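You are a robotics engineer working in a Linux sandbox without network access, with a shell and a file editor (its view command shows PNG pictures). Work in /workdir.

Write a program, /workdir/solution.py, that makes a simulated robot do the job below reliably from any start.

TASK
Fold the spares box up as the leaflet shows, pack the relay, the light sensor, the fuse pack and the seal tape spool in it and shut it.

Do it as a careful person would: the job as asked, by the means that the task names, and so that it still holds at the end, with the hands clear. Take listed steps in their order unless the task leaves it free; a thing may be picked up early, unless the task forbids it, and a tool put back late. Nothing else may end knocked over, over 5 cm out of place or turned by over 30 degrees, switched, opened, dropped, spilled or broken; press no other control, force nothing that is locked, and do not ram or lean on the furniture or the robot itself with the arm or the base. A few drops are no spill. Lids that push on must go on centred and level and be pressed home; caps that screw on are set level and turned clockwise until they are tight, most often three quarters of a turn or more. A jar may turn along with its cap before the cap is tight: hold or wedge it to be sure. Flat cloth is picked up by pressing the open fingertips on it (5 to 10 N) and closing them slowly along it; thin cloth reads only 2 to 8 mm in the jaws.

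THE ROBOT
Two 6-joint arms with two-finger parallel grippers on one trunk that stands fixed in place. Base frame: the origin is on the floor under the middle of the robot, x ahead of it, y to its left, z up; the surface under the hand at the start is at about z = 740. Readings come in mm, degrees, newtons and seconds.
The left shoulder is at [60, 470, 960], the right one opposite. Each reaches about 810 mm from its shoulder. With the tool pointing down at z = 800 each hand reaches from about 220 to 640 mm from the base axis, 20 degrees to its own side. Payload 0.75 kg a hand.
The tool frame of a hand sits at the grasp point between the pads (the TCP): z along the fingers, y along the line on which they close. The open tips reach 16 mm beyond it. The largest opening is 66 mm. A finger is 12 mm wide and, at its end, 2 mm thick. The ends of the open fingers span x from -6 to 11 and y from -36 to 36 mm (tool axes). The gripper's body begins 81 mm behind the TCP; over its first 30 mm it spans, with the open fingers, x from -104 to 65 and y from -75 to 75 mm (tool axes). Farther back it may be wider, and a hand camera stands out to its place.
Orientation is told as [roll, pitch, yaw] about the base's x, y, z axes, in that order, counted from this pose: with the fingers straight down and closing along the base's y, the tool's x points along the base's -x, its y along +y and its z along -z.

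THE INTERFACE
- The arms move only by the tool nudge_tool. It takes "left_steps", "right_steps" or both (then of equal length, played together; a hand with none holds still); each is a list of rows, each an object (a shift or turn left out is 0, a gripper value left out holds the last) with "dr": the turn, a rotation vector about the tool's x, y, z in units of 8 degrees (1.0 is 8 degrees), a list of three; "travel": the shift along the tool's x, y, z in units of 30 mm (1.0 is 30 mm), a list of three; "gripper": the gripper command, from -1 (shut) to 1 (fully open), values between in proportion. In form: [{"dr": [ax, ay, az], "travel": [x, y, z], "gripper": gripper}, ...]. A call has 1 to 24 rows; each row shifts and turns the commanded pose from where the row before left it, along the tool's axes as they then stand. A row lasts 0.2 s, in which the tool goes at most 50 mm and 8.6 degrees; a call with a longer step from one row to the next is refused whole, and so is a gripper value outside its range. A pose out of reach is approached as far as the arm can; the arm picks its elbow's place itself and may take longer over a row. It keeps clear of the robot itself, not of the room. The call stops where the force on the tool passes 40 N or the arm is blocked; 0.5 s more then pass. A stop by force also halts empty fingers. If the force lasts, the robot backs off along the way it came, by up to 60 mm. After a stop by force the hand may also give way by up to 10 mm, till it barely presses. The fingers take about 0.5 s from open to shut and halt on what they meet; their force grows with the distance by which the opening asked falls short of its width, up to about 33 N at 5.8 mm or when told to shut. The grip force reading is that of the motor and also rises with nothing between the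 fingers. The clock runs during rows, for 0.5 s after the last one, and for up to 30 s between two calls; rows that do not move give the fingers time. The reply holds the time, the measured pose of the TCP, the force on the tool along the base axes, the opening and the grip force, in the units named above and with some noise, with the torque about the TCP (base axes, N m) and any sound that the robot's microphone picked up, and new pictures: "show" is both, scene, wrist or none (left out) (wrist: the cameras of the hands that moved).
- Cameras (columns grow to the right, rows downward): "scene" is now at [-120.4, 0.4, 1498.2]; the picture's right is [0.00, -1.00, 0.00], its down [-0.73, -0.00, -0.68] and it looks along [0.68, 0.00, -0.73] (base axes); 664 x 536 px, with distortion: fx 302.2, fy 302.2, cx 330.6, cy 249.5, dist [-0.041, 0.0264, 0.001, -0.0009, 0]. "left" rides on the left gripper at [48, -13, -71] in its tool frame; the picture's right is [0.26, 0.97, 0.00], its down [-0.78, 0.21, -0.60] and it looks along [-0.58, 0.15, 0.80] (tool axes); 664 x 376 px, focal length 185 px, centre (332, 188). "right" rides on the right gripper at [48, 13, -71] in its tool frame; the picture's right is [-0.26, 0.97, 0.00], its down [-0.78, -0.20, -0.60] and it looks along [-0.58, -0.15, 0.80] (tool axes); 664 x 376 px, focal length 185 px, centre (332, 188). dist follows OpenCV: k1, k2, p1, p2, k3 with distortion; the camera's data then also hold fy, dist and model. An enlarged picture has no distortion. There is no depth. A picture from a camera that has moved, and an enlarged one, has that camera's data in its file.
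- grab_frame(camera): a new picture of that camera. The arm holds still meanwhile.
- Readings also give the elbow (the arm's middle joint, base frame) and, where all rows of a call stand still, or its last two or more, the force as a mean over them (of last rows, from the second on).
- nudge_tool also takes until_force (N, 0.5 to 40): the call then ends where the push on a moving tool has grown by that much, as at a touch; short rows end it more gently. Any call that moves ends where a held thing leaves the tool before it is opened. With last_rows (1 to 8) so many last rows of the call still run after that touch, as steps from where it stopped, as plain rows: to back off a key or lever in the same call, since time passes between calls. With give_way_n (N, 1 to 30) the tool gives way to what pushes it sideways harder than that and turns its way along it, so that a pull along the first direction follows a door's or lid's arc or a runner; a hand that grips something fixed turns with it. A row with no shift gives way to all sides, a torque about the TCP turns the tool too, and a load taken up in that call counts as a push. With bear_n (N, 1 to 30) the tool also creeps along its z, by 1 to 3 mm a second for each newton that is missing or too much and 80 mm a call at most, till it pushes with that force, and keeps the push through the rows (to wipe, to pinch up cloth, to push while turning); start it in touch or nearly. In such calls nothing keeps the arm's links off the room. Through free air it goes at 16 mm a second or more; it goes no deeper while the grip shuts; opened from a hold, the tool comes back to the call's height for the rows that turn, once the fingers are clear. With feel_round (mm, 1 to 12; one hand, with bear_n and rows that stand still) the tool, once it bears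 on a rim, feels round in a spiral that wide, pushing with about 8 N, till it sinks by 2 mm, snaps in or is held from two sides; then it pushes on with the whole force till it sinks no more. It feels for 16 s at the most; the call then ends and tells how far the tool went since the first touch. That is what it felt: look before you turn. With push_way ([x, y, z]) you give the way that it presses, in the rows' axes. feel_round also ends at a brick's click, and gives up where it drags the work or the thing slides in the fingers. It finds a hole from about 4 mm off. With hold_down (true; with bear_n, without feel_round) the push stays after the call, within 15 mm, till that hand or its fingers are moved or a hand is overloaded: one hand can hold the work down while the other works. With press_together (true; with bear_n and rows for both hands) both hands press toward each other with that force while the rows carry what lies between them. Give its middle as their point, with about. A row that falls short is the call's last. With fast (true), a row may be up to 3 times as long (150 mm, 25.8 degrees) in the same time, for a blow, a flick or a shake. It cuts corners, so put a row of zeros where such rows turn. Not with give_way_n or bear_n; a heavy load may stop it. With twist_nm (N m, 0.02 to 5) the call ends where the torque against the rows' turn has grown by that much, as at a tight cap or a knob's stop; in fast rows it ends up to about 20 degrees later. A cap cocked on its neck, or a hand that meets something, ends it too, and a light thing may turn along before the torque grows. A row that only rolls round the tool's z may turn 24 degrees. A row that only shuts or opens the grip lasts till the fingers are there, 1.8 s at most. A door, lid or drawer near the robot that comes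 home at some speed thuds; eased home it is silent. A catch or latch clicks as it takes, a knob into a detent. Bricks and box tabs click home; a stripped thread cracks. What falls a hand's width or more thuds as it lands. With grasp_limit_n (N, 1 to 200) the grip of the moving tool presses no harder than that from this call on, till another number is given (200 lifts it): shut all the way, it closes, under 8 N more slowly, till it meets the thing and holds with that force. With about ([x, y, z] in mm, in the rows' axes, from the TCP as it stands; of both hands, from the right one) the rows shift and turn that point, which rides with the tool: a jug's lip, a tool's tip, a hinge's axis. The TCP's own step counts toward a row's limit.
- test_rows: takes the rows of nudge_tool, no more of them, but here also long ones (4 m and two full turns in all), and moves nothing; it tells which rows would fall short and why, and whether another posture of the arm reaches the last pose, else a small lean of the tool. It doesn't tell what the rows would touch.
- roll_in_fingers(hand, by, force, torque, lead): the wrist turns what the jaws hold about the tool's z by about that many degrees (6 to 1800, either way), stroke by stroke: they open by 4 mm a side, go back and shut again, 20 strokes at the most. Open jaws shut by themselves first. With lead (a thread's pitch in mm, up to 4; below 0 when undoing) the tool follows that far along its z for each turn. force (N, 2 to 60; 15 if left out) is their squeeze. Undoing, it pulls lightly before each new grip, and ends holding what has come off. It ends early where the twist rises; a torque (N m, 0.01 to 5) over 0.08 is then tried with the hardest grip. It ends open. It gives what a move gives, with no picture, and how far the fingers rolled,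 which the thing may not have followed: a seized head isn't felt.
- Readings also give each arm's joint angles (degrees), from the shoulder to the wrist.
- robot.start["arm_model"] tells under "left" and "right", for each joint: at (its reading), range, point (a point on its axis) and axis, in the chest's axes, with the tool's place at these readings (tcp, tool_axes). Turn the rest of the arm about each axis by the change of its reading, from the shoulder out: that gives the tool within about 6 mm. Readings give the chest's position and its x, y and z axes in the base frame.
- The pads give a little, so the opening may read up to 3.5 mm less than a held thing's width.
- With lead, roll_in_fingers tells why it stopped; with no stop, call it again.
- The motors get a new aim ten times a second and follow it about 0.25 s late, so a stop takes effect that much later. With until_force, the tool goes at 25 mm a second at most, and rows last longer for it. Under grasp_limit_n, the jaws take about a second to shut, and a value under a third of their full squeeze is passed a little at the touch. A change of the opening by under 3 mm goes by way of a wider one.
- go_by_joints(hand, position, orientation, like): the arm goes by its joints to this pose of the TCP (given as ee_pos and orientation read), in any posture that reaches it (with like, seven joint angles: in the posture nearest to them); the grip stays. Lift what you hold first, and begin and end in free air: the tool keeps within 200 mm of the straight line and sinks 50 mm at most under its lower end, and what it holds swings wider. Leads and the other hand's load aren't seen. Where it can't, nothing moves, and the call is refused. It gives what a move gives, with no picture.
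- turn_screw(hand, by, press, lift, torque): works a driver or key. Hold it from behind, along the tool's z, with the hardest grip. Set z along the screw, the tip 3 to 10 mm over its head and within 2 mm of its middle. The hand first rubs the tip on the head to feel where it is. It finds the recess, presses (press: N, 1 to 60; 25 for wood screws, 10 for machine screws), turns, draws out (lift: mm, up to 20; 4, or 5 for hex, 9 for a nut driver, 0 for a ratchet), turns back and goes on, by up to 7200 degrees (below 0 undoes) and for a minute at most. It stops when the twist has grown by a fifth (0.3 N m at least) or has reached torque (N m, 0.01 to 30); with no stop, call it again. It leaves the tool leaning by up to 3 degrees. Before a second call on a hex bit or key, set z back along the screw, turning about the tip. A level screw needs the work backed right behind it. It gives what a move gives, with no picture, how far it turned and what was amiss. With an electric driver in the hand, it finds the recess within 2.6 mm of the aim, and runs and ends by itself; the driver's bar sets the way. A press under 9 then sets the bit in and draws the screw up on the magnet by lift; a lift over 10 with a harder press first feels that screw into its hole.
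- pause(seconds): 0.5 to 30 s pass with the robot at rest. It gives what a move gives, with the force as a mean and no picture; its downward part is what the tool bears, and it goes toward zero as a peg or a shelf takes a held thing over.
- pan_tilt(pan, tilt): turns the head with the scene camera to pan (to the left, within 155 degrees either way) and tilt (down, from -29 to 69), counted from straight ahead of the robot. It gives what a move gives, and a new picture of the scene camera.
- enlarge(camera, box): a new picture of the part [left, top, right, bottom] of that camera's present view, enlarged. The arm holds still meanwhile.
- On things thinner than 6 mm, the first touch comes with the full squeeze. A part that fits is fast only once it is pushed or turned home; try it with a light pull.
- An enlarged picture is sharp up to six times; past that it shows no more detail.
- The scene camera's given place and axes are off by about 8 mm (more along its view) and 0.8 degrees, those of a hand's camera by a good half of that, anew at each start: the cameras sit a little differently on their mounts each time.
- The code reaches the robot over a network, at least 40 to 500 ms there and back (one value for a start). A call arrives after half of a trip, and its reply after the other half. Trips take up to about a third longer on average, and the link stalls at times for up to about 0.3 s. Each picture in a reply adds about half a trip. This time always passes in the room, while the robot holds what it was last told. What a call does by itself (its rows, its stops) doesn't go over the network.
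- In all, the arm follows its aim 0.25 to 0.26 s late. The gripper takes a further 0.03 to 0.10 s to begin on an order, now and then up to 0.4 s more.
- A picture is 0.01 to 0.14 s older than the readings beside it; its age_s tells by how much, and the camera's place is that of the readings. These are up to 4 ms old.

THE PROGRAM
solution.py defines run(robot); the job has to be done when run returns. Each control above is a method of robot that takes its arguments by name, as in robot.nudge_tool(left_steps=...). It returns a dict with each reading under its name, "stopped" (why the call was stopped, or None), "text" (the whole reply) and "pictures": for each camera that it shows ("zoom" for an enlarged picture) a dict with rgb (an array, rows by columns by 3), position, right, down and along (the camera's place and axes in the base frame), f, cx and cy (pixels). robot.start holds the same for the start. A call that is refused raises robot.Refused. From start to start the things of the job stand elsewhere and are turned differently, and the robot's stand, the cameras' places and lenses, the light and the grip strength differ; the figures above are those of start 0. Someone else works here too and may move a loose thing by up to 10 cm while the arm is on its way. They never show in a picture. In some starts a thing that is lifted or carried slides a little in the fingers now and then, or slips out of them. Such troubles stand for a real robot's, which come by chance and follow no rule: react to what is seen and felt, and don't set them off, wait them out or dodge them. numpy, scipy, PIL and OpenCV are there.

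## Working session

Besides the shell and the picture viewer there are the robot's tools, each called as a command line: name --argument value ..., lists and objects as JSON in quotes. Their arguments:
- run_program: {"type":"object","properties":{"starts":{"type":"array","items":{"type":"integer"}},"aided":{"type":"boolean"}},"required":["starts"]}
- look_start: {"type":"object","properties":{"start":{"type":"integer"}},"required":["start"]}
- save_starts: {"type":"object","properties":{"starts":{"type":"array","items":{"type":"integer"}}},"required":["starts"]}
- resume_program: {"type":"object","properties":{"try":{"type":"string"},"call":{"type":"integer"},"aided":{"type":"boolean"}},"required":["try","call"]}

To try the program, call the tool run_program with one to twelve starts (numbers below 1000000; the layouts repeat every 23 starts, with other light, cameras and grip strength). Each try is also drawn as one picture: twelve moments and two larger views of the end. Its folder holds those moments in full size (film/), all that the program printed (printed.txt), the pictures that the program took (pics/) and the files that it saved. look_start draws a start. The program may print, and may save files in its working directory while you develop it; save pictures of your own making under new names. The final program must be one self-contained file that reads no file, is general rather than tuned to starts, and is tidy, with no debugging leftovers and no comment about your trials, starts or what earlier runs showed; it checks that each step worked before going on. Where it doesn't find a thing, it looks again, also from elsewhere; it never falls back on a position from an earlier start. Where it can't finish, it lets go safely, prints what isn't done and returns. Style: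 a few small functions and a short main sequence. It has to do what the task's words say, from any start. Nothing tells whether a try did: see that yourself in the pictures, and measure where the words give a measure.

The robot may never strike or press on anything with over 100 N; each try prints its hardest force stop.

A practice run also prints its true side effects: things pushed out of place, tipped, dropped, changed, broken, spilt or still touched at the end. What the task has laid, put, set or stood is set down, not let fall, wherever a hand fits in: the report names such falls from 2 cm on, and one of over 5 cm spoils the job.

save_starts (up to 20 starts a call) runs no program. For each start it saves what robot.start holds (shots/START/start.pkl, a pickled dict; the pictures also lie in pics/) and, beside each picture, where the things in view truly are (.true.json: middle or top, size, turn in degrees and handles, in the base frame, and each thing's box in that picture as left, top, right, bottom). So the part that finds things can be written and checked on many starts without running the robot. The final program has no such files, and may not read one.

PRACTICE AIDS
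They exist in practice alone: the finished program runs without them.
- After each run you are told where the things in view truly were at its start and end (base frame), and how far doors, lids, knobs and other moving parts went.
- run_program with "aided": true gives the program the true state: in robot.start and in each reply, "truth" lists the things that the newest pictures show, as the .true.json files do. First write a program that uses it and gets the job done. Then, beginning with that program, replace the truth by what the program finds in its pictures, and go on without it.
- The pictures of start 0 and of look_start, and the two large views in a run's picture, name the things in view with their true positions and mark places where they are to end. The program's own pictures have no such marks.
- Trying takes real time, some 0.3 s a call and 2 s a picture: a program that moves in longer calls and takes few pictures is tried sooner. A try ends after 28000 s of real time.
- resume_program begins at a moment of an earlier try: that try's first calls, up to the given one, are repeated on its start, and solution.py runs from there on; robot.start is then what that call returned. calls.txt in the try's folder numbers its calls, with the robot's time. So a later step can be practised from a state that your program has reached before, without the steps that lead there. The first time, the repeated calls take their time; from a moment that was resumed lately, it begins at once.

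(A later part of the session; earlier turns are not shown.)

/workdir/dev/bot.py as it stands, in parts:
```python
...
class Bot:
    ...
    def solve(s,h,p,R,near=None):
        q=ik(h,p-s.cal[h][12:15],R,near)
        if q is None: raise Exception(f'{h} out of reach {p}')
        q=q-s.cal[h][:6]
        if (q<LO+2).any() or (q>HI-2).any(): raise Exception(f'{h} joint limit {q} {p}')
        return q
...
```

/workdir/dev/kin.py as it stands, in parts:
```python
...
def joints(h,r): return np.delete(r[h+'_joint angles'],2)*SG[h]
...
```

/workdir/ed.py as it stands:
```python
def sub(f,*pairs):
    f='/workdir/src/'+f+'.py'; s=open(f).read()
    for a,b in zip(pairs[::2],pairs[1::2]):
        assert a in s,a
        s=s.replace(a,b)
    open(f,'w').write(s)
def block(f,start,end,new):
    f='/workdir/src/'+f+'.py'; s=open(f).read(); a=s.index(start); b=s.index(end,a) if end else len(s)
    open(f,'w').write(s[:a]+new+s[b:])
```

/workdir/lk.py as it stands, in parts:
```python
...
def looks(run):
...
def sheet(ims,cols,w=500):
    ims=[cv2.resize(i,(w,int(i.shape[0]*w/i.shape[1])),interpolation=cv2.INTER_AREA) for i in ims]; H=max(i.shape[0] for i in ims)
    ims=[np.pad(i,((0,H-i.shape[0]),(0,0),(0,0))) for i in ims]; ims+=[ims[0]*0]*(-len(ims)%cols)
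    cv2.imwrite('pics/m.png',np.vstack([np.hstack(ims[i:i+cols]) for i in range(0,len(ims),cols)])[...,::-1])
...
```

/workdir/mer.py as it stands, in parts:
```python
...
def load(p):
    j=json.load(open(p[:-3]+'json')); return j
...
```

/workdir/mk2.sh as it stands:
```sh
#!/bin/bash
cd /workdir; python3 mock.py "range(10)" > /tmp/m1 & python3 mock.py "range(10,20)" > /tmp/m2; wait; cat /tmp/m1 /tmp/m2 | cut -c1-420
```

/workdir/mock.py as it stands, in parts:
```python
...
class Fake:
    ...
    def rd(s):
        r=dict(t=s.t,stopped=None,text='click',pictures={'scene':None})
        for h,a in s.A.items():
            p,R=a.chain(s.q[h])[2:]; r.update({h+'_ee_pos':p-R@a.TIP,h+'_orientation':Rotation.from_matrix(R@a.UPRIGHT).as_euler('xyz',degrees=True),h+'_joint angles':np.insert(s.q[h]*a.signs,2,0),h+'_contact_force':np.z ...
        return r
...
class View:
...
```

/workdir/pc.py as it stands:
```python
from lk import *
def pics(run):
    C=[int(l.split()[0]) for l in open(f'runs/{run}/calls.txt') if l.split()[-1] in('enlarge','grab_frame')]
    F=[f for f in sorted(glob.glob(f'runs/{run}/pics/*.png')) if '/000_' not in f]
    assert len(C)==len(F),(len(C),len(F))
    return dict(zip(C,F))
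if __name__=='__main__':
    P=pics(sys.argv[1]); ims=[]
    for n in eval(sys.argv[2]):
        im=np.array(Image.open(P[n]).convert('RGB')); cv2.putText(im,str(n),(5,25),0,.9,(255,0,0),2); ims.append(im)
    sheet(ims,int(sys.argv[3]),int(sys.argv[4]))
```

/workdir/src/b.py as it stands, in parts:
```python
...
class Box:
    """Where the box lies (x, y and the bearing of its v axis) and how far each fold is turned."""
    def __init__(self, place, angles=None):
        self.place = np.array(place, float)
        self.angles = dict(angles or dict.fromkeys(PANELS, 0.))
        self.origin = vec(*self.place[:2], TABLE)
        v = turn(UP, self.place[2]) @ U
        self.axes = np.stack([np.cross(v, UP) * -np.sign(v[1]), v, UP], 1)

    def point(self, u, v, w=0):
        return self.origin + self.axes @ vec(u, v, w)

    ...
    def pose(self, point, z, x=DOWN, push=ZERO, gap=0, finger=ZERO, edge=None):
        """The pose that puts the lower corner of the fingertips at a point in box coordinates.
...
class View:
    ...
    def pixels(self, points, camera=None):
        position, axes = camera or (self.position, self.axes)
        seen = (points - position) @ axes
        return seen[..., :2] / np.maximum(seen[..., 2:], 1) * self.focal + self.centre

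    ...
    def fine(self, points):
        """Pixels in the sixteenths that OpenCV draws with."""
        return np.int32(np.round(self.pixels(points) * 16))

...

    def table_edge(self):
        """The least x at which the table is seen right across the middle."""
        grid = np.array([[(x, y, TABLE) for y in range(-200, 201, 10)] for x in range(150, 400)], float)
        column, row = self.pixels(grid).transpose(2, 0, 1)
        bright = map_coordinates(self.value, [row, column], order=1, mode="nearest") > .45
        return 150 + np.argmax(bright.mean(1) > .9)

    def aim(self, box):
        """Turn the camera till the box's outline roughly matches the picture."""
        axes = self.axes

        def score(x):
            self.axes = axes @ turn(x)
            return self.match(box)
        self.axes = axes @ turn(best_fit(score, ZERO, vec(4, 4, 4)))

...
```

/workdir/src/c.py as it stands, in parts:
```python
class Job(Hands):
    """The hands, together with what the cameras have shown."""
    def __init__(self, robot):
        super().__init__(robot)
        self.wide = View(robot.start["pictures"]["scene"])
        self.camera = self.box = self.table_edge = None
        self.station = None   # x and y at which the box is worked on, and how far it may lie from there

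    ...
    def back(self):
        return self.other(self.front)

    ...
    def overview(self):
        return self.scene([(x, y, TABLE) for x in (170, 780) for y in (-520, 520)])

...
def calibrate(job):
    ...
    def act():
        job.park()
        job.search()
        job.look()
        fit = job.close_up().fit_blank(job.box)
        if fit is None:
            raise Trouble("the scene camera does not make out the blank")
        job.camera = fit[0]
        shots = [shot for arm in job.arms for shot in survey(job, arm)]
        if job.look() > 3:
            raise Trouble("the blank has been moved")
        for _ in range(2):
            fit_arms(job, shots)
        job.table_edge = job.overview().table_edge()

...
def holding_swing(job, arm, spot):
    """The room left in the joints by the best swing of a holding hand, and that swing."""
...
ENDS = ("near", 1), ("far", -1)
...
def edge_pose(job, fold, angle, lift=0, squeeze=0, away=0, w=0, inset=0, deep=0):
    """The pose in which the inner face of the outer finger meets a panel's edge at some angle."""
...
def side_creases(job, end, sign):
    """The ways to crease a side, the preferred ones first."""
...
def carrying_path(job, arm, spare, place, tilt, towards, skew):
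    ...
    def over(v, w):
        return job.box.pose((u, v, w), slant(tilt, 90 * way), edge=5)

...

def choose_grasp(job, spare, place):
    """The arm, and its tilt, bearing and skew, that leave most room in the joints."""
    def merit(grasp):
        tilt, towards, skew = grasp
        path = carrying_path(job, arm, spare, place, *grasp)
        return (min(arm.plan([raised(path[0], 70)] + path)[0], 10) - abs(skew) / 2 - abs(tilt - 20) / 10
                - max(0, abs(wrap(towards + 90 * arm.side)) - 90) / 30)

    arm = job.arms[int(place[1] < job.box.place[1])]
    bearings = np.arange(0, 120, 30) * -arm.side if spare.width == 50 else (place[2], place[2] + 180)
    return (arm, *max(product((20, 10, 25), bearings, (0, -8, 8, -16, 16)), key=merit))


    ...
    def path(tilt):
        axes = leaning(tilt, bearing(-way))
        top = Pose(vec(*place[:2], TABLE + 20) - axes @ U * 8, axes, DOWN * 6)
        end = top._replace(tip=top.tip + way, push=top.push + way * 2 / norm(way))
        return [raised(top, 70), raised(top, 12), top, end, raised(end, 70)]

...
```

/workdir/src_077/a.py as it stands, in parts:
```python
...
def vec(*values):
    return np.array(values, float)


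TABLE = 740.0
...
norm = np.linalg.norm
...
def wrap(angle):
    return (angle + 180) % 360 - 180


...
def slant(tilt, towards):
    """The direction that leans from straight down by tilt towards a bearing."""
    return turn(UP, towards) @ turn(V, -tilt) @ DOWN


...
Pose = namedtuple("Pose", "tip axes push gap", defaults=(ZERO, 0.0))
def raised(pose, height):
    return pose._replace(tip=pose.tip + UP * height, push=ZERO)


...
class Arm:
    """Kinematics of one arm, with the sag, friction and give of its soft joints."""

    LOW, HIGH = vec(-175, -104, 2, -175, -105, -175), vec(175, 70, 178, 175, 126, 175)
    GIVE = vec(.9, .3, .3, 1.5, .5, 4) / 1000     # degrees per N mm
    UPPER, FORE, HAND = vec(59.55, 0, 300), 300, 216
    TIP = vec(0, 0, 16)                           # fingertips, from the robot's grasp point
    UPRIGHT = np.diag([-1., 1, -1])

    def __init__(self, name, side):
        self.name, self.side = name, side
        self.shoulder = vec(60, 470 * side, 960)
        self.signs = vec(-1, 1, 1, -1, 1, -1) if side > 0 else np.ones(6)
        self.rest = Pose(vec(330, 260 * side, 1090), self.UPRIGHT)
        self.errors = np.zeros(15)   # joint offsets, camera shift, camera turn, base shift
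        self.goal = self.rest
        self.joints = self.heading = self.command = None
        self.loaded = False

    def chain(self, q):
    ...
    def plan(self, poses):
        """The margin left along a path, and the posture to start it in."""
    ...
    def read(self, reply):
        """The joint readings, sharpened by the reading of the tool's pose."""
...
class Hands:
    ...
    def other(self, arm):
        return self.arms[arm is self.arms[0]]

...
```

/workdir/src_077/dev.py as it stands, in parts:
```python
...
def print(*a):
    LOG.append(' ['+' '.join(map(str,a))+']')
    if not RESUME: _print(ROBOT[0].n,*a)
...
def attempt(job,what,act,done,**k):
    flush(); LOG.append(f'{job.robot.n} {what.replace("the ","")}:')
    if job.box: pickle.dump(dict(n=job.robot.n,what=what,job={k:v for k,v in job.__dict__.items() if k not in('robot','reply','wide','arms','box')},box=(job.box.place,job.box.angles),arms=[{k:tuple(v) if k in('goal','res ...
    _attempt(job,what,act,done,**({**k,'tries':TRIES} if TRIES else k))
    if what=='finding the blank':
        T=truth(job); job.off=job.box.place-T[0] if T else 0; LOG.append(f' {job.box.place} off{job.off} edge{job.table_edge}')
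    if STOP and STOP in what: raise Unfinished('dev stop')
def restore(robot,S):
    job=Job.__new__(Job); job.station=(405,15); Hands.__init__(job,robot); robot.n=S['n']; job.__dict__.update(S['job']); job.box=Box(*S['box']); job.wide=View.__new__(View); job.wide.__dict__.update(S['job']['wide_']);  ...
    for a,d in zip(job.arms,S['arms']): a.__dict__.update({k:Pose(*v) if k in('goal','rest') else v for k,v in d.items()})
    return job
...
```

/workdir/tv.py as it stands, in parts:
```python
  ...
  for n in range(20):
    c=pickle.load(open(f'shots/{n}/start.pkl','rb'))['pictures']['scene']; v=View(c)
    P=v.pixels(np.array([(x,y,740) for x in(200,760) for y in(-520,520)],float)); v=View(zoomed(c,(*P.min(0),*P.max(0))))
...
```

View /workdir/pics/m.png

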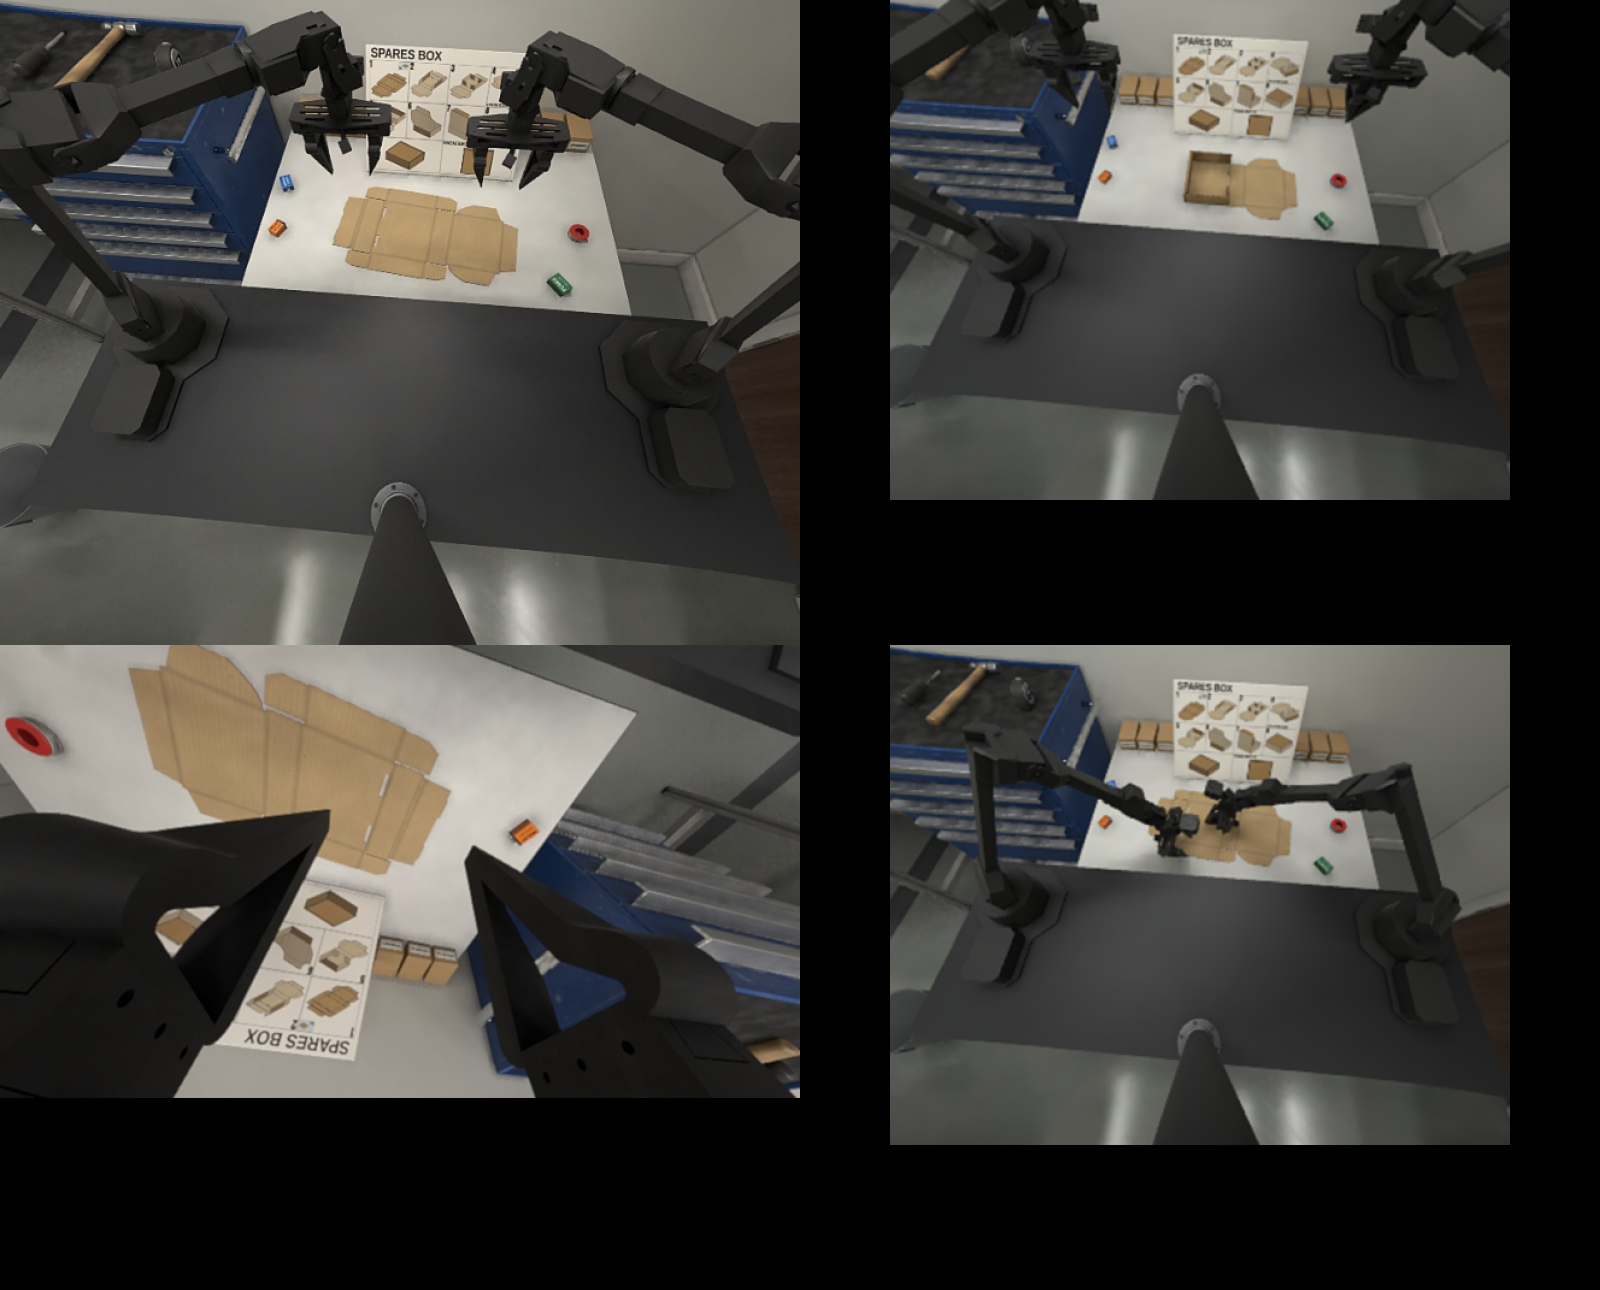

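```bash
cd /workdir && cat > tri.py <<'E'
from lk import *
def ray(f,px):
    j=json.load(open(f[:-3]+'json')); x=(px[0]-j['cx'])/j['f']; y=(px[1]-j['cy'])/j['f']
    if 'dist' in j:
        x,y=cv2.undistortPoints(np.array([[px]],float),np.array([[j['f'],0,j['cx']],[0,j['f'],j['cy']],[0,0,1]]),np.array(j['dist']))[0,0]
    d=vec(*j['right'])*x+vec(*j['down'])*y+vec(*j['along']); return vec(*j['position']),d/norm(d)
def tri(*obs):
    A=np.zeros((3,3)); b=np.zeros(3); R=[ray(*o) for o in obs]
    for p,d in R: M=np.eye(3)-np.outer(d,d); A+=M; b+=M@p
    x=np.linalg.solve(A,b); return x,[round(norm(np.cross(x-p,d))) for p,d in R]
def onz(f,px,z): p,d=ray(f,px); return p+d*(z-p[2])/d[2]
E
python3 - <<'E'
from pc import *
P=pics('078_start65'); print(P[292],open(P[292][:-3]+'json').read())
F=[P[k] for k in P if k<45 and 'left' in P[k]]
ims=[]
for f in F+[P[292]]:
    im=np.array(Image.open(f).convert('RGB')); cv2.putText(im,f[-12:-9],(5,25),0,.9,(255,0,0),2); ims.append(im)
sheet(ims,3,500)
E
```

```text
runs/078_start65/pics/334_left.png {"position": [614.3, 416.6, 883.4], "right": [0.6083, -0.7815, -0.1388], "down": [-0.3577, -0.4261, 0.8309], "along": [-0.7085, -0.4558, -0.5388], "f": 185.4, "cx": 332.0, "cy": 188.0, "age_s": 0.024}
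```

View /workdir/pics/m.png

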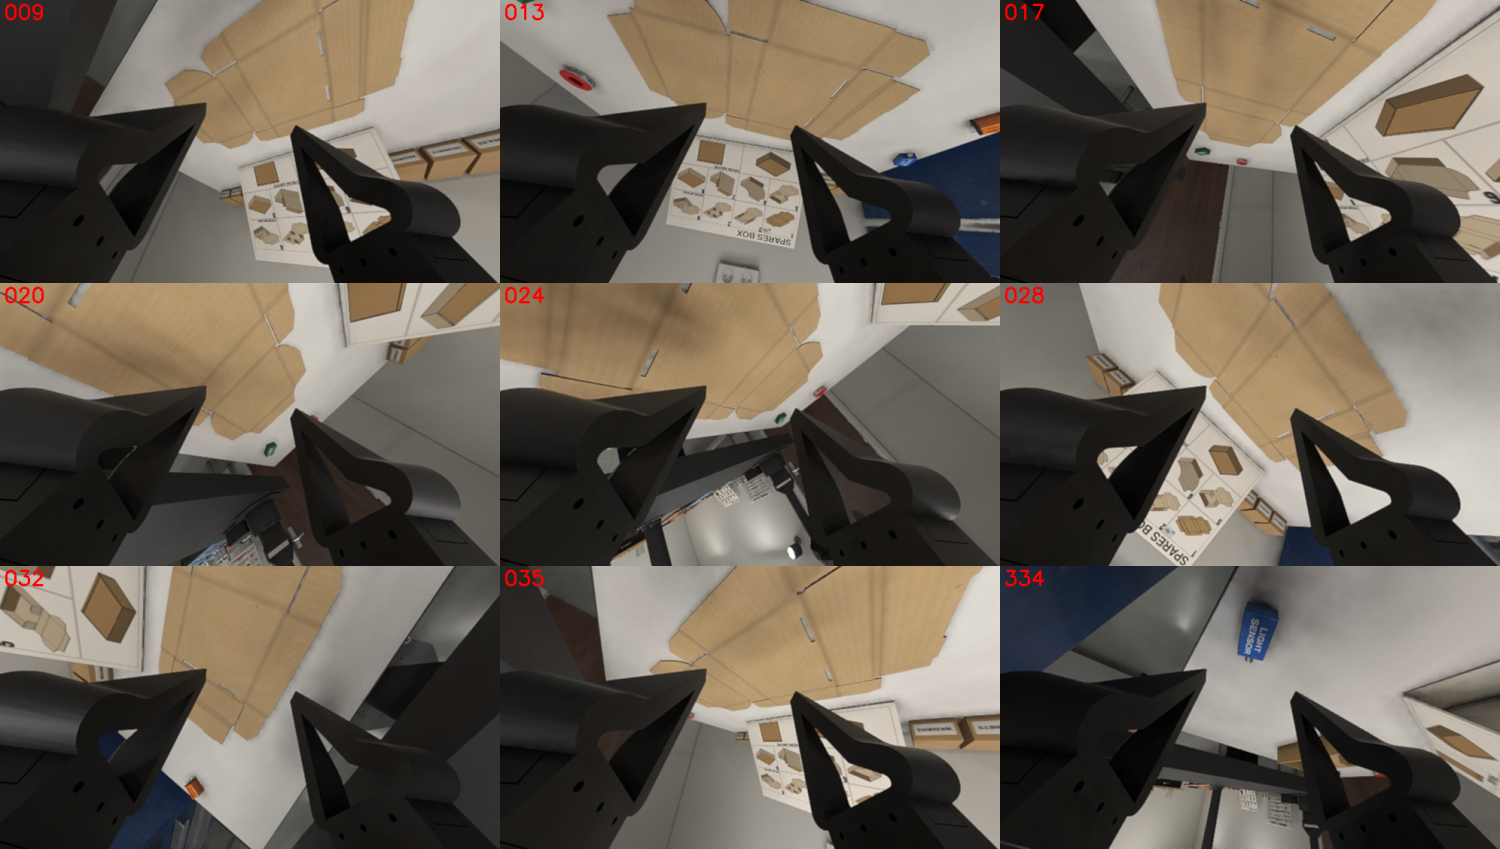

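```bash
cd /workdir && python3 - <<'E'
from lk import *
ims=[]
for n in range(20):
    c=pickle.load(open(f'shots/{n}/start.pkl','rb'))['pictures']['scene']; v=View(c)
    # rectify to table plane-like fixed view
    f=230; W,H=440,250; x,y=np.meshgrid((np.arange(W)-W/2)/f,(np.arange(H)-H/2)/f)
    al=vec(.72,0,-.69); ri=vec(0,-1,0); dn=np.cross(al,ri); d=x[...,None]*ri+y[...,None]*dn+al; l=d@v.axes; a,b=l[...,0]/l[...,2],l[...,1]/l[...,2]; q=a*a+b*b; g=1+c['dist'][0]*q+c['dist'][1]*q*q
    im=cv2.remap(c['rgb'],(a*g*c['f']+c['cx']).astype('f4'),(b*g*c['f']+c['cy']).astype('f4'),cv2.INTER_LINEAR); cv2.putText(im,str(n),(5,240),0,.8,(255,0,0),2); ims.append(im)
sheet(ims,4,440)
E
```

```text
(no output)
```

View /workdir/pics/m.png

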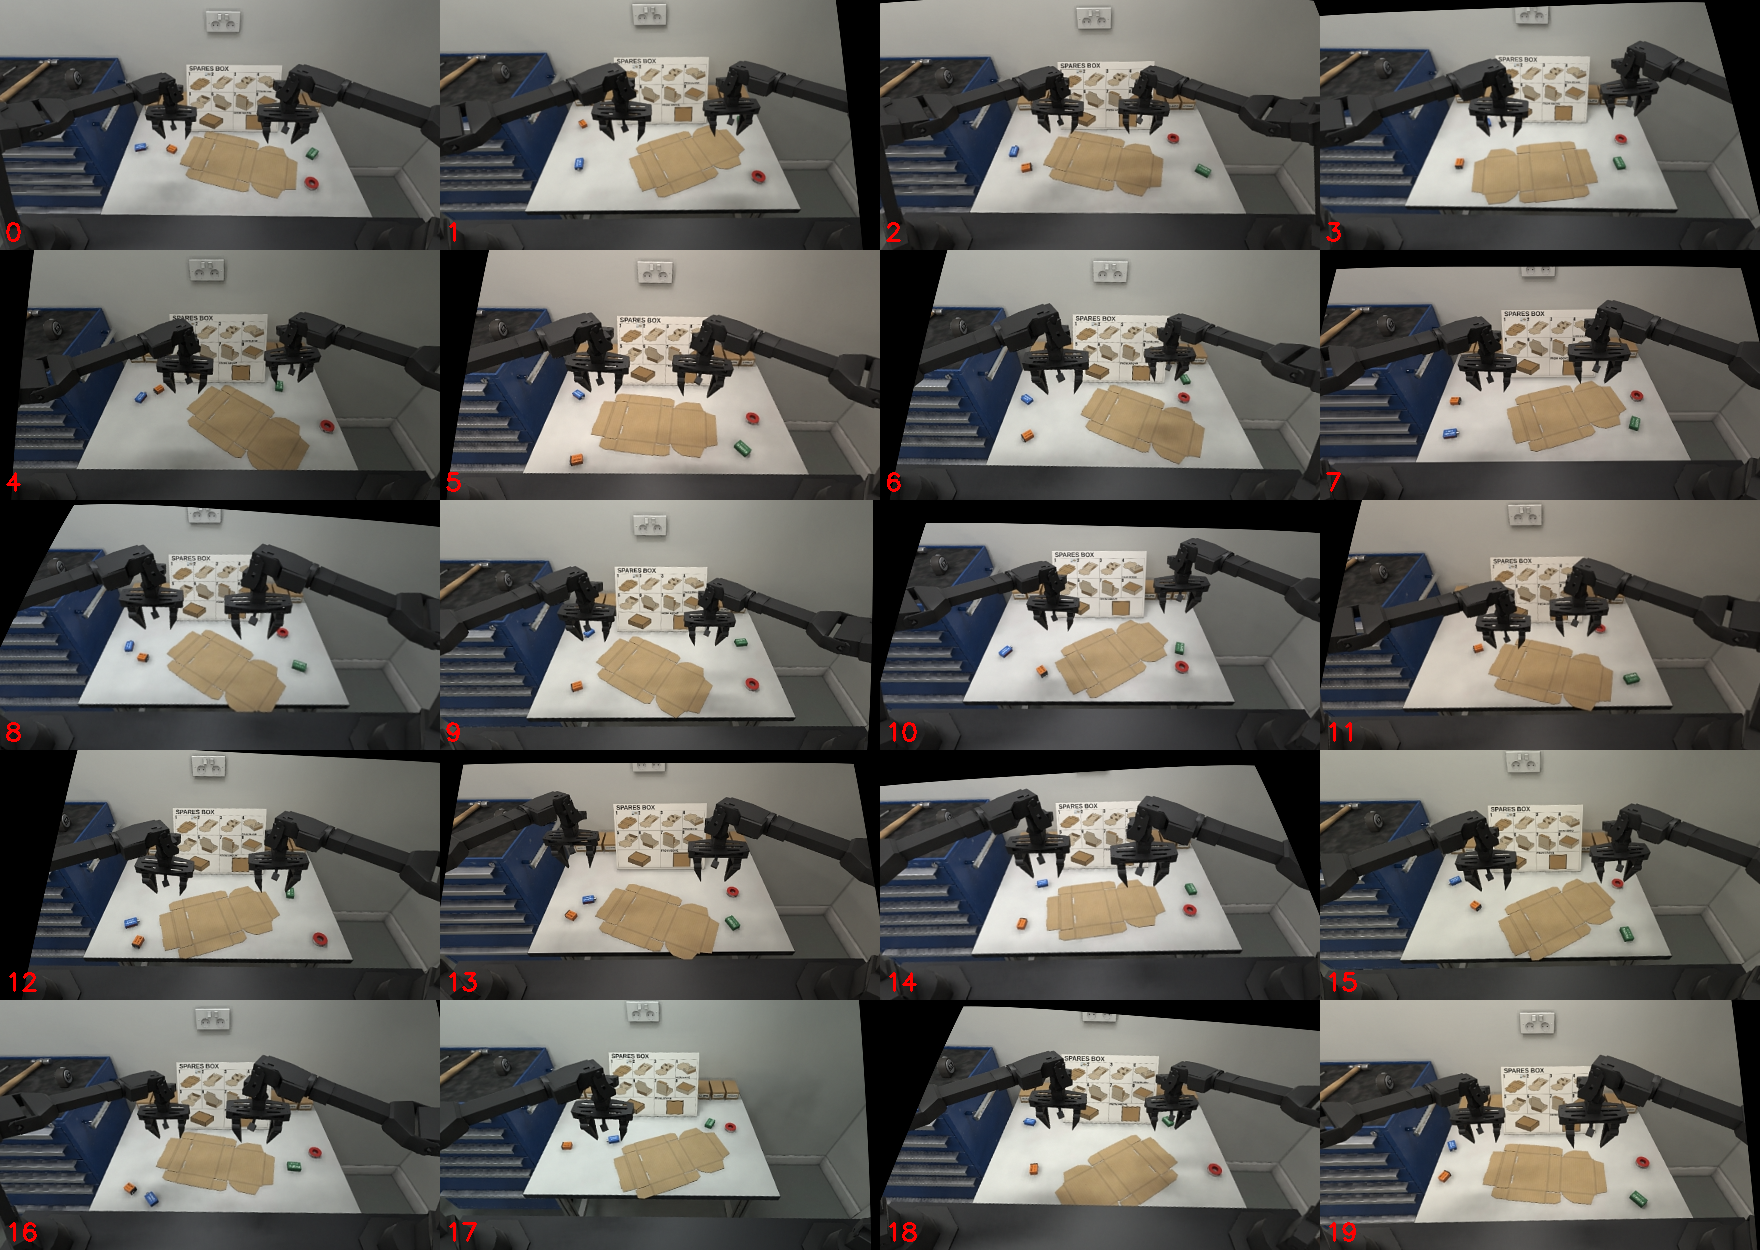

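```bash
cd /workdir && python3 - <<'E'
from pc import *
P=pics('078_start65')
F=[P[k] for k in P if k<70 and 'right' in P[k]]
ims=[]
for f in F[:4]+['runs/078_start65/pics/000_right.png',P[288]]:
    im=np.array(Image.open(f).convert('RGB')); cv2.putText(im,f[-13:-8],(5,25),0,.9,(255,0,0),2); ims.append(im[:376])
sheet(ims,2,664)
E
```

```text
(no output)
```

View /workdir/pics/m.png

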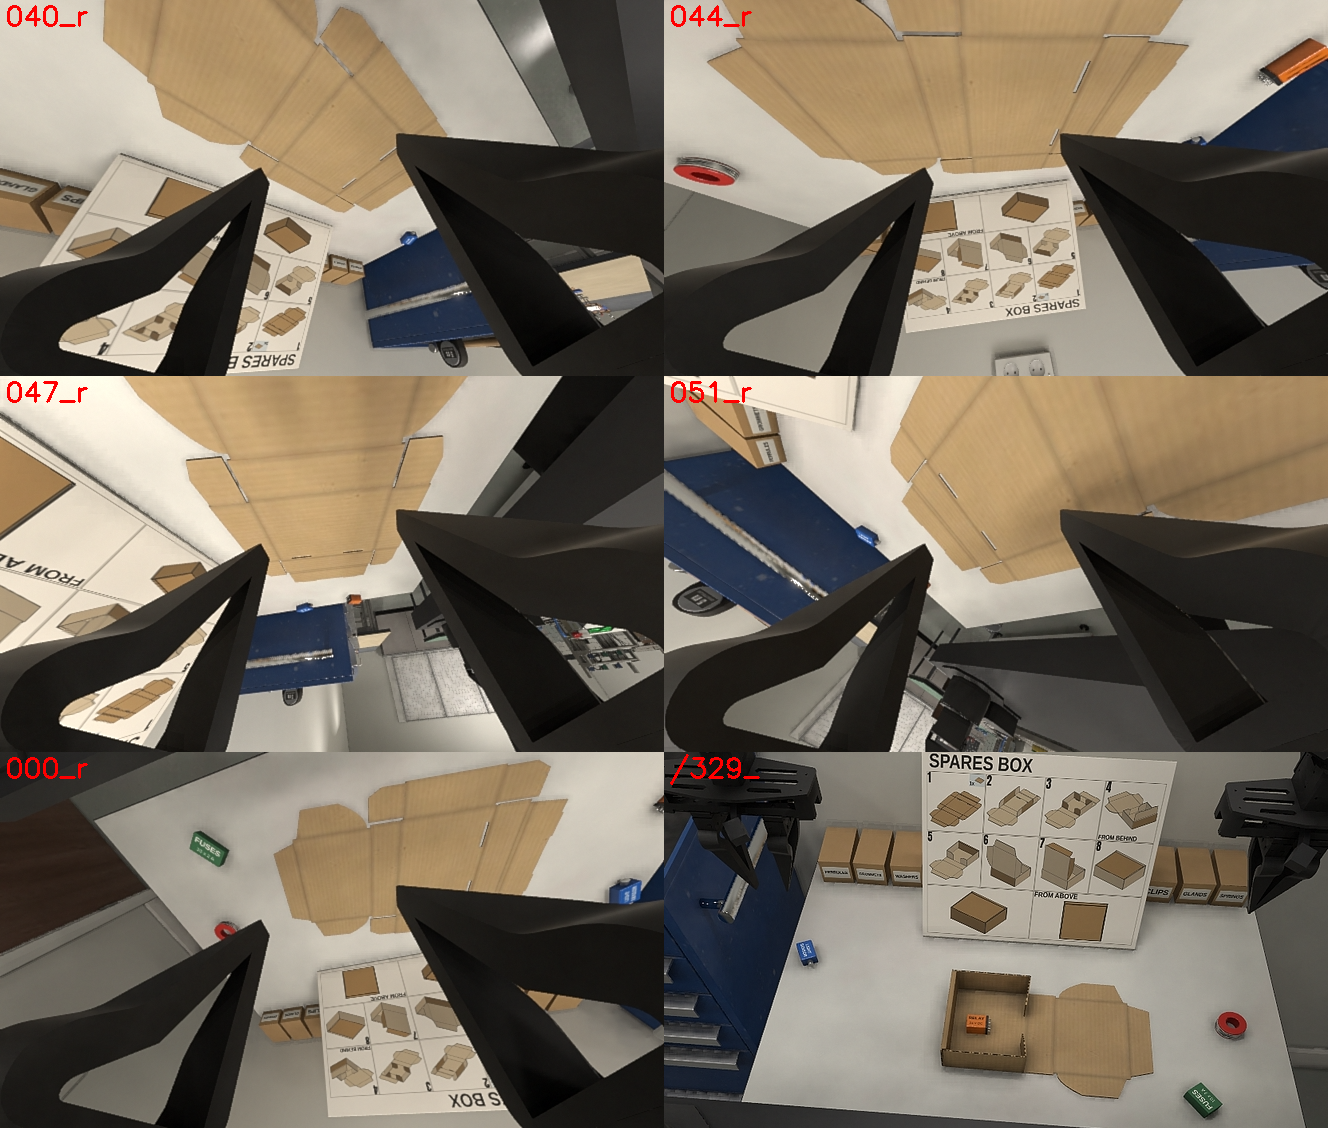

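```bash
cd /workdir && python3 - <<'E'
from tri import *
d='runs/078_start65/pics/'
S=d+'000_scene.png'; Z=d+'329_zoom.png'
print('handle near',tri((Z,(63,168)),(d+'047_right.png',(333,276))))
print('top front corner',tri((S,(152,116)),(d+'047_right.png',(353,304))))
print('top back corner',tri((S,(207,18)),(d+'040_right.png',(370,347))))
print('handle far',tri((S,(216,77)),(d+'040_right.png',(368,313))))
print('sensor',tri((Z,(143,200)),(d+'047_right.png',(304,232))))
print('table left edge',onz(Z,(78,345),740),onz(Z,(150,135),740),'right',onz(Z,(642,380),740),onz(Z,(588,165),740))
print('leaflet foot',onz(Z,(258,184),740),onz(Z,(472,197),740),'bins',onz(Z,(158,131),740))
E
```

```text
handle near (array([487.9, 457.9, 880.4]), [3, 3])
top front corner (array([443. , 511.7, 968.8]), [1, 1])
top back corner (array([898.5, 495.2, 971.9]), [3, 3])
handle far (array([813.3, 465.1, 865.9]), [32, 32])
sensor (array([556.5, 379. , 747.1]), [3, 3])
table left edge [231.1 417.5 740. ] [740.1 407.6 740. ] right [ 243.8 -509.8  740. ] [ 727.6 -501.3  740. ]
leaflet foot [619.4 162.5 740. ] [ 620.  -260.3  740. ] bins [753.6 393.3 740. ]
```

```bash
cd /workdir && head -3 runs/078_start50/log.txt | cut -c1-300; sed -n 52,64p runs/078_start50/calls.txt | awk '{printf "%s:%s ",$1,$4}'; cat > st.py <<'E'
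import pickle,glob,sys
exec(''.join(open(f'src/{k}.py').read() for k in 'abc'))
np.set_printoptions(precision=1,suppress=True,linewidth=200)
def states(run):
    f=open(f'runs/{run}/states.pkl','rb'); L=[]
    while True:
        try: L.append(pickle.load(f))
        except EOFError: return L
def jobof(S):
    job=Job.__new__(Job); job.arms=Arm('left',1),Arm('right',-1); job.__dict__.update(S['job']); job.box=Box(*S['box'])
    for a,d in zip(job.arms,S['arms']): a.__dict__.update({k:Pose(*v) if k in('goal','rest') else v for k,v in d.items()})
    return job
E
python3 - <<'E'
from st import *
job=jobof(states('078_start50')[0]); print(job.box.place,job.table_edge,[a.errors[:6] for a in job.arms])
for end in ENDS:
    for fold in side_creases(job,*end):
        start = edge_pose(job, fold, 0, away=5)
        rail = [(start.tip + start.axes @ vec(0, y, -112))[0] for y in (-75, 75)]
        edge = job.box.point(*fold.hinge + fold.out * fold.width)[0]
        print(end[0],fold.arm.name,fold.lean,fold.spot,vec(fold.arm.plan([raised(start, 80), start, edge_pose(job, fold, fold.top)])[0],*holding_swing(job, job.other(fold.arm), fold.spot),(min(rail) - 215) / 2, (625 - max(rail)) / 2, (edge - job.table_edge) / 2))
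E
```

```text
0 finding blank: 16/16 16/16 [431.9 -53. 233.5] off[ 0.9 4. 360.5] edge224
58 folding near side: [folding the near side: the left arm does not reach] [folding the near side: not yet] [folding the near side: the left arm does not reach] [folding the near side: not yet] [folding the near side: the left arm does not reach] [folding the near side: not yet] [folding the near si
52:go_by_joints 53:pause 54:grab_frame 55:go_by_joints 56:enlarge 57:enlarge 58:enlarge 59:nudge_tool 60:nudge_tool 61:go_by_joints 62:go_by_joints 63:enlarge 64:nudge_tool [431.9 -53.  233.5] 224 [array([ 0.3, -0.1,  0.3,  1.9,  1.8, -1.1]), array([ 2.1,  0.5, -0.7, -4.8, -0.6, -1.1])]
near right 30 (0, 10, 42) [-90.  -90.    0.   53.4  92.   60.2]
near right 42 (0, 10, 42) [-90.  -90.    0.   60.2  85.2  60.2]
near left 30 (0, -10, 42) [-90.  -90.    0.    5.  140.5  39.4]
near left 42 (0, -10, 42) [-90.  -90.    0.   -0.3 145.7  39.4]
near right 30 (30, 30, 42) [-90.   -3.   40.   53.4  92.   60.2]
near right 42 (30, 30, 42) [-90.   -3.   40.   60.2  85.2  60.2]
near left 30 (30, -30, 42) [-90.  -90.    0.    5.  140.5  39.4]
near left 42 (30, -30, 42) [-90.  -90.    0.   -0.3 145.7  39.4]
near right 30 (30, 10, 42) [-90.    1.4  40.   59.3  86.1  66.2]
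near right 42 (30, 10, 42) [-90.    1.4  40.   66.1  79.3  66.2]
near left 30 (30, -10, 42) [-90.  -90.    0.   -1.  146.4  33.5]
near left 42 (30, -10, 42) [-90.  -90.    0.   -6.3 151.7  33.5]
near right 30 (30, 55, 42) [-90.  -90.    0.   46.   99.5  52.8]
near right 42 (30, 55, 42) [-90.  -90.    0.   52.8  92.7  52.8]
near left 30 (30, -55, 42) [-90.  -90.    0.   12.4 133.   46.9]
near left 42 (30, -55, 42) [-90.  -90.    0.    7.1 138.3  46.9]
far right 42 (0, 10, 42) [-90.  -90.    0.  157.6 -12.2 168.5]
far right 30 (0, 10, 42) [-90.  -90.    0.  152.3  -6.9 168.5]
far left 42 (0, -10, 42) [-90.  -90.    0.   97.1  48.3 147.7]
far left 30 (0, -10, 42) [-90.  -90.    0.  103.9  41.5 147.7]
far right 42 (30, 30, 42) [-90.   -3.   40.  157.6 -12.2 168.5]
far right 30 (30, 30, 42) [-90.   -3.   40.  152.3  -6.9 168.5]
far left 42 (30, -30, 42) [-90.  -90.    0.   97.1  48.3 147.7]
far left 30 (30, -30, 42) [-90.  -90.    0.  103.9  41.5 147.7]
far right 42 (30, 10, 42) [-90.    1.4  40.  163.6 -18.1 174.4]
far right 30 (30, 10, 42) [-90.    1.4  40.  158.3 -12.9 174.4]
far left 42 (30, -10, 42) [-90.  -90.    0.   91.2  54.2 141.7]
far left 30 (30, -10, 42) [-90.  -90.    0.   98.   47.5 141.7]
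far right 42 (30, 55, 42) [-90.  -90.    0.  150.2  -4.8 161. ]
far right 30 (30, 55, 42) [-90.  -90.    0.  144.9   0.5 161. ]
far left 42 (30, -55, 42) [-90.  -90.    0.  104.6  40.9 155.1]
far left 30 (30, -55, 42) [-90.  -90.    0.  111.3  34.1 155.1]
```

```bash
cd /workdir && python3 - <<'E'
from ed import *
sub('b','self.place = np.array(place, float)','self.place = vec(*place[:2], wrap(place[2]))')
block('b','    def table_edge(self):','    def aim(self, box):','''    def bright(self, xs, ys):
        """Whether the points of a grid at the table's height are as bright as the table."""
        column, row = self.pixels(np.array([[(x, y, TABLE) for y in ys] for x in xs], float)).transpose(2, 0, 1)
        return map_coordinates(self.value, [row, column], order=1, mode="nearest") > .45

    def table_edges(self):
        """The least x at which the table is seen right across the middle, and the y of its left edge."""
        near = self.bright(range(150, 400), range(-200, 201, 10)).mean(1) > .9
        beyond = self.bright(range(350, 600, 5), range(300, 520)).mean(0) < .4
        return 150 + np.argmax(near), 300 + np.argmax(np.r_[beyond, True])

''')
sub('a','''    UPRIGHT = np.diag([-1., 1, -1])
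''','''    UPRIGHT = np.diag([-1., 1, -1])
    # The outermost points of the gripper's body, its camera and the wrist, from the fingertips.
    HULL = vec((15, 75, -112), (-15, 75, -112), (15, -75, -112), (-15, -75, -112), (-104, 0, -116), (65, 0, -100),
               (40, 0, -216), (-40, 0, -216), (0, 40, -216), (0, -40, -216))
''')
sub('c','self.camera = self.box = self.table_edge = None','self.camera = self.box = self.table_edge = self.table_side = None',
'job.table_edge = job.overview().table_edge()','job.table_edge, job.table_side = job.overview().table_edges()',
'''def choose_grasp(job, spare, place):
    """The arm, and its tilt, bearing and skew, that leave most room in the joints."""''','''def clearance(job, pose):
    """How far the hand keeps from the cabinet left of the table and from the leaflet at its back."""
    x, y, z = (pose.tip + Arm.HULL @ pose.axes.T).T
    leaflet = np.maximum(615 + (z - TABLE) / 5 - x, abs(y - job.table_side + 460) - 215)
    return min(job.table_side + 35 - y.max(), leaflet.min())


def choose_grasp(job, spare, place):
    """The arm, and its tilt, bearing and skew, that leave most room in the joints and round the hand."""''',
'''        return (min(arm.plan([raised(path[0], 70)] + path)[0], 10) - abs(skew) / 2 - abs(tilt - 20) / 10
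                - max(0, abs(wrap(towards + 90 * arm.side)) - 90) / 30)
''','''        room = min(arm.plan([raised(path[0], 70)] + path)[0], clearance(job, path[0]) / 2, 10)
        return room - abs(skew) / 2 - abs(tilt - 20) / 10 - max(0, abs(wrap(towards + 90 * arm.side)) - 90) / 30
''','product((20, 10, 25), bearings','product((20, 10, 25, 0), bearings')
sub('dev',"edge{job.table_edge}","edge{job.table_edge},{job.table_side}","job.station=(405,15); ","job.station=(405,15); job.table_side=413; ")
E
python3 - <<'E'
from lk import *
import re
# table edges in overview pictures of the whole runs
out={}
for d in sorted(glob.glob('runs/07[48]_start*')):
    from pc import pics
    L=looks(d[5:]+'/'); P=pics(d[5:]); S=pickle.load(open(d+'/states.pkl','rb')); f=P[max(k for k in P if k<=S['n']-0 and json.load(open(P[k][:-3]+'json'))['f']<700 and 'zoom' in P[k])]
    j=json.load(open(f[:-3]+'json')); j['rgb']=np.array(Image.open(f).convert('RGB')); v=View(j,S['job']['camera'])
    n=int(d.split('start')[1]); e=v.table_edges(); out[n%23]=e; print(n,n%23,e[0],e[1],S['job']['table_edge'],end=' | ')
pickle.dump(out,open('edges.pkl','wb'))
E
```

```text
26 3 255 467 255 | 33 10 257 466 257 | 34 11 256 468 256 | 35 12 246 468 246 | 37 14 249 468 249 | 38 15 253 466 253 | 39 16 225 468 225 | 40 17 306 520 306 | 41 18 222 421 222 | 46 0 226 424 226 | 47 1 255 468 255 | 48 2 232 474 232 | 49 3 255 467 255 | 50 4 224 475 224 | 51 5 234 424 234 | 52 6 218 366 218 | 53 7 228 422 228 | 54 8 250 470 250 | 55 9 255 470 255 | 59 13 242 474 242 | 65 19 229 414 229 | 
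```

```bash
cd /workdir && python3 - <<'E'
from pc import *
ims=[]
for d in 'runs/078_start52','runs/074_start40','runs/078_start46':
    P=pics(d[5:]); S=pickle.load(open(d+'/states.pkl','rb')); f=P[max(k for k in P if k<=S['n']-0 and json.load(open(P[k][:-3]+'json'))['f']<700 and 'zoom' in P[k])]
    j=json.load(open(f[:-3]+'json')); im=j['rgb']=np.array(Image.open(f).convert('RGB')); v=View(j,S['job']['camera']); e=v.table_edges()
    im=im.copy(); cv2.polylines(im,[v.fine(vec((600,e[1],740),(e[0],e[1],740),(e[0],-300,740))),v.fine(vec((615,e[1]-245,740),(615,e[1]-675,740)))],False,(255,0,0),1,16,4); ims.append(im)
sheet(ims,3,620)
E
```

```text
(no output)
```

View /workdir/pics/m.png

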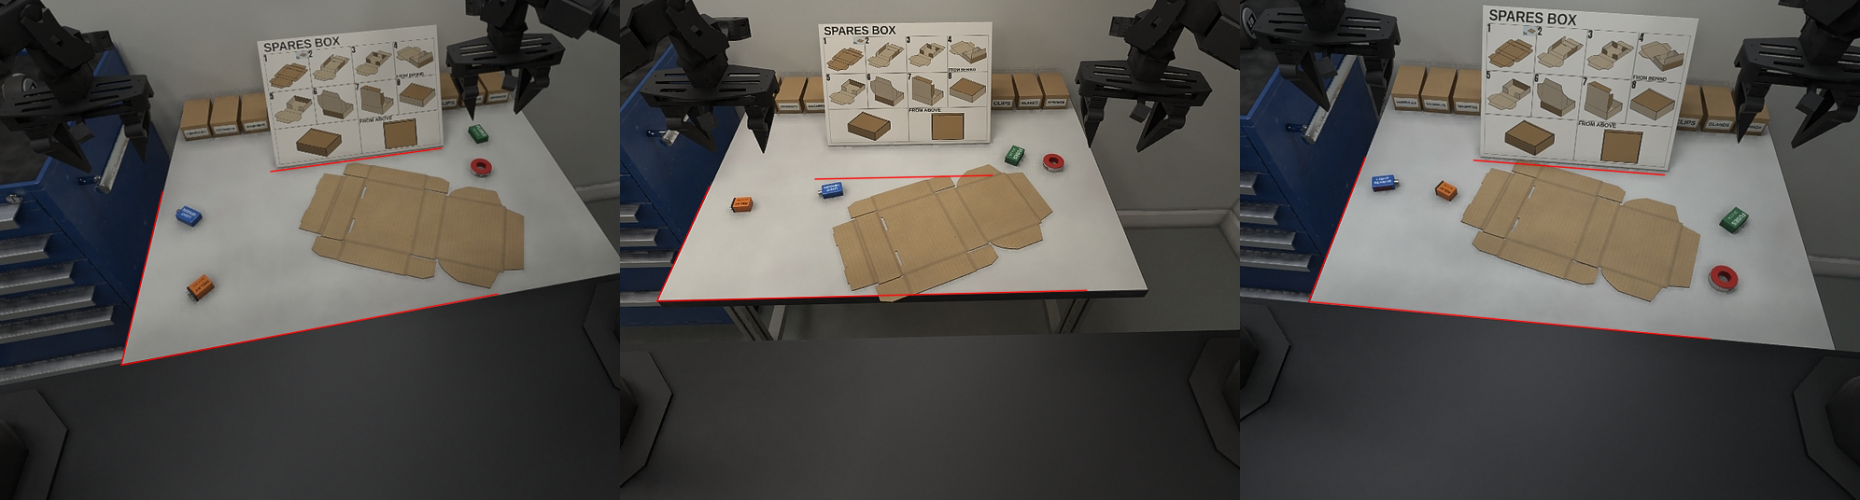

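```bash
cd /workdir && python3 - <<'E'
from ed import *
sub('c','return job.box.pose((u, v, w), slant(tilt, 90 * way), edge=5)','return job.box.pose((u, v, w), slant(tilt, 90 * way), -V * way, edge=5)')
E
./mk2.sh
```

```text
0 424 [cal: dip [109, 80, 89]] ligh10,0
1 468 [cal: dip [109, 100, 109]]
2 474 [cal: dip [110, 82, 90]]
3 467 [cal: dip [110, 82, 89]] ligh25,0 fuse10,0
4 475 [cal: dip [110, 104, 109]]
5 424 [cal: dip [110, 83, 90]] rela10,0 fuse10,0
6 366 [cal: dip [110, 104, 109]] rela10,0 ligh10,0
7 422 [cal: dip [110, 78, 89]] rela10,0
8 470 [cal: dip [110, 84, 90]]
9 470 [cal: dip [110, 81, 89]]
hash 19039847.805
10 466 [cal: dip [110, 80, 89]]
11 468 [cal: dip [109, 84, 89]] [8, 6] ligh20,16
12 468 [cal: dip [110, 82, 89]] rela10,0
13 474 [cal: dip [109, 84, 89]] fuse10,0
14 468 [cal: dip [109, 82, 90]] rela10,0
15 466 [cal: dip [110, 79, 90]] fuse10,0
16 468 [cal: dip [110, 81, 89]]
17 520 [cal: dip [109, 84, 90]] fuse25,16
18 421 [9, 6] rela25,0
19 414 [cal: dip [110, 83, 90]] rela0,0 ligh25,0 fuse10,0
hash 18977942.873
```

```bash
cd /workdir && sed -i "s/if min(Z)<min(Z\[0\],Z\[-1\],850)-5:/if min(Z)<min(Z[0],Z[-1],815)-5:/" mock.py && FLIP=1 ./mk2.sh; SIDE=366 ./mk2.sh
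```

```text
0 424 fuse25,0
1 468 rela25,0 fuse25,0
2 474 
3 467 ligh25,0 fuse10,0
4 475 fuse25,0 seal0,0
5 424 rela10,0 fuse25,-8
6 366 fuse25,0 [shutting the lid: cab (2, 16, ['job.go(arm, push(7, 0, 195), p', 'self.move({arm: poses}, **pace'])]
7 422 fuse25,0
8 470 fuse25,0
9 470 
hash 18935877.196
10 466 
11 468 [6, 8] ligh10,-16
12 468 rela10,0 fuse25,0
13 474 fuse20,8
14 468 
15 466 fuse20,8
16 468 fuse25,0
17 520 fuse25,0
18 421 seal20,8
19 414 rela10,0 fuse25,-8
hash 18961425.724
0 366 ligh10,0
1 366 rela25,-8
2 366 
3 366 [cal: right platform [ 198. -281.  821.]] rela25,0 ligh25,-16 fuse10,0
4 366 
5 366 rela10,0 fuse0,0
6 366 rela10,0 ligh10,0
7 366 rela10,0
8 366 
9 366 
hash 19233425.483
10 366 
11 366 ligh10,-16 [FAIL packing the light sensor: the left arm does not reach ['arm, path = take(job, spare, place)', 'job.hover(arm, path[0]._replace(gap=66), *path, he']]
12 366 
13 366 [cal: right platform [ 193. -283.  821.]] fuse10,0
14 366 
15 366 fuse0,0
16 366 
17 366 ligh25,0
18 366 [cal: right platform [ 192. -287.  814.]] rela25,0 ligh20,8 [shutting the lid: cab (2, 16, ['job.go(arm, push(7, 0, 195), p', 'self.move({arm: poses}, **pace'])]
19 366 rela0,0 ligh25,0 fuse10,8
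hash 19097669.888
```

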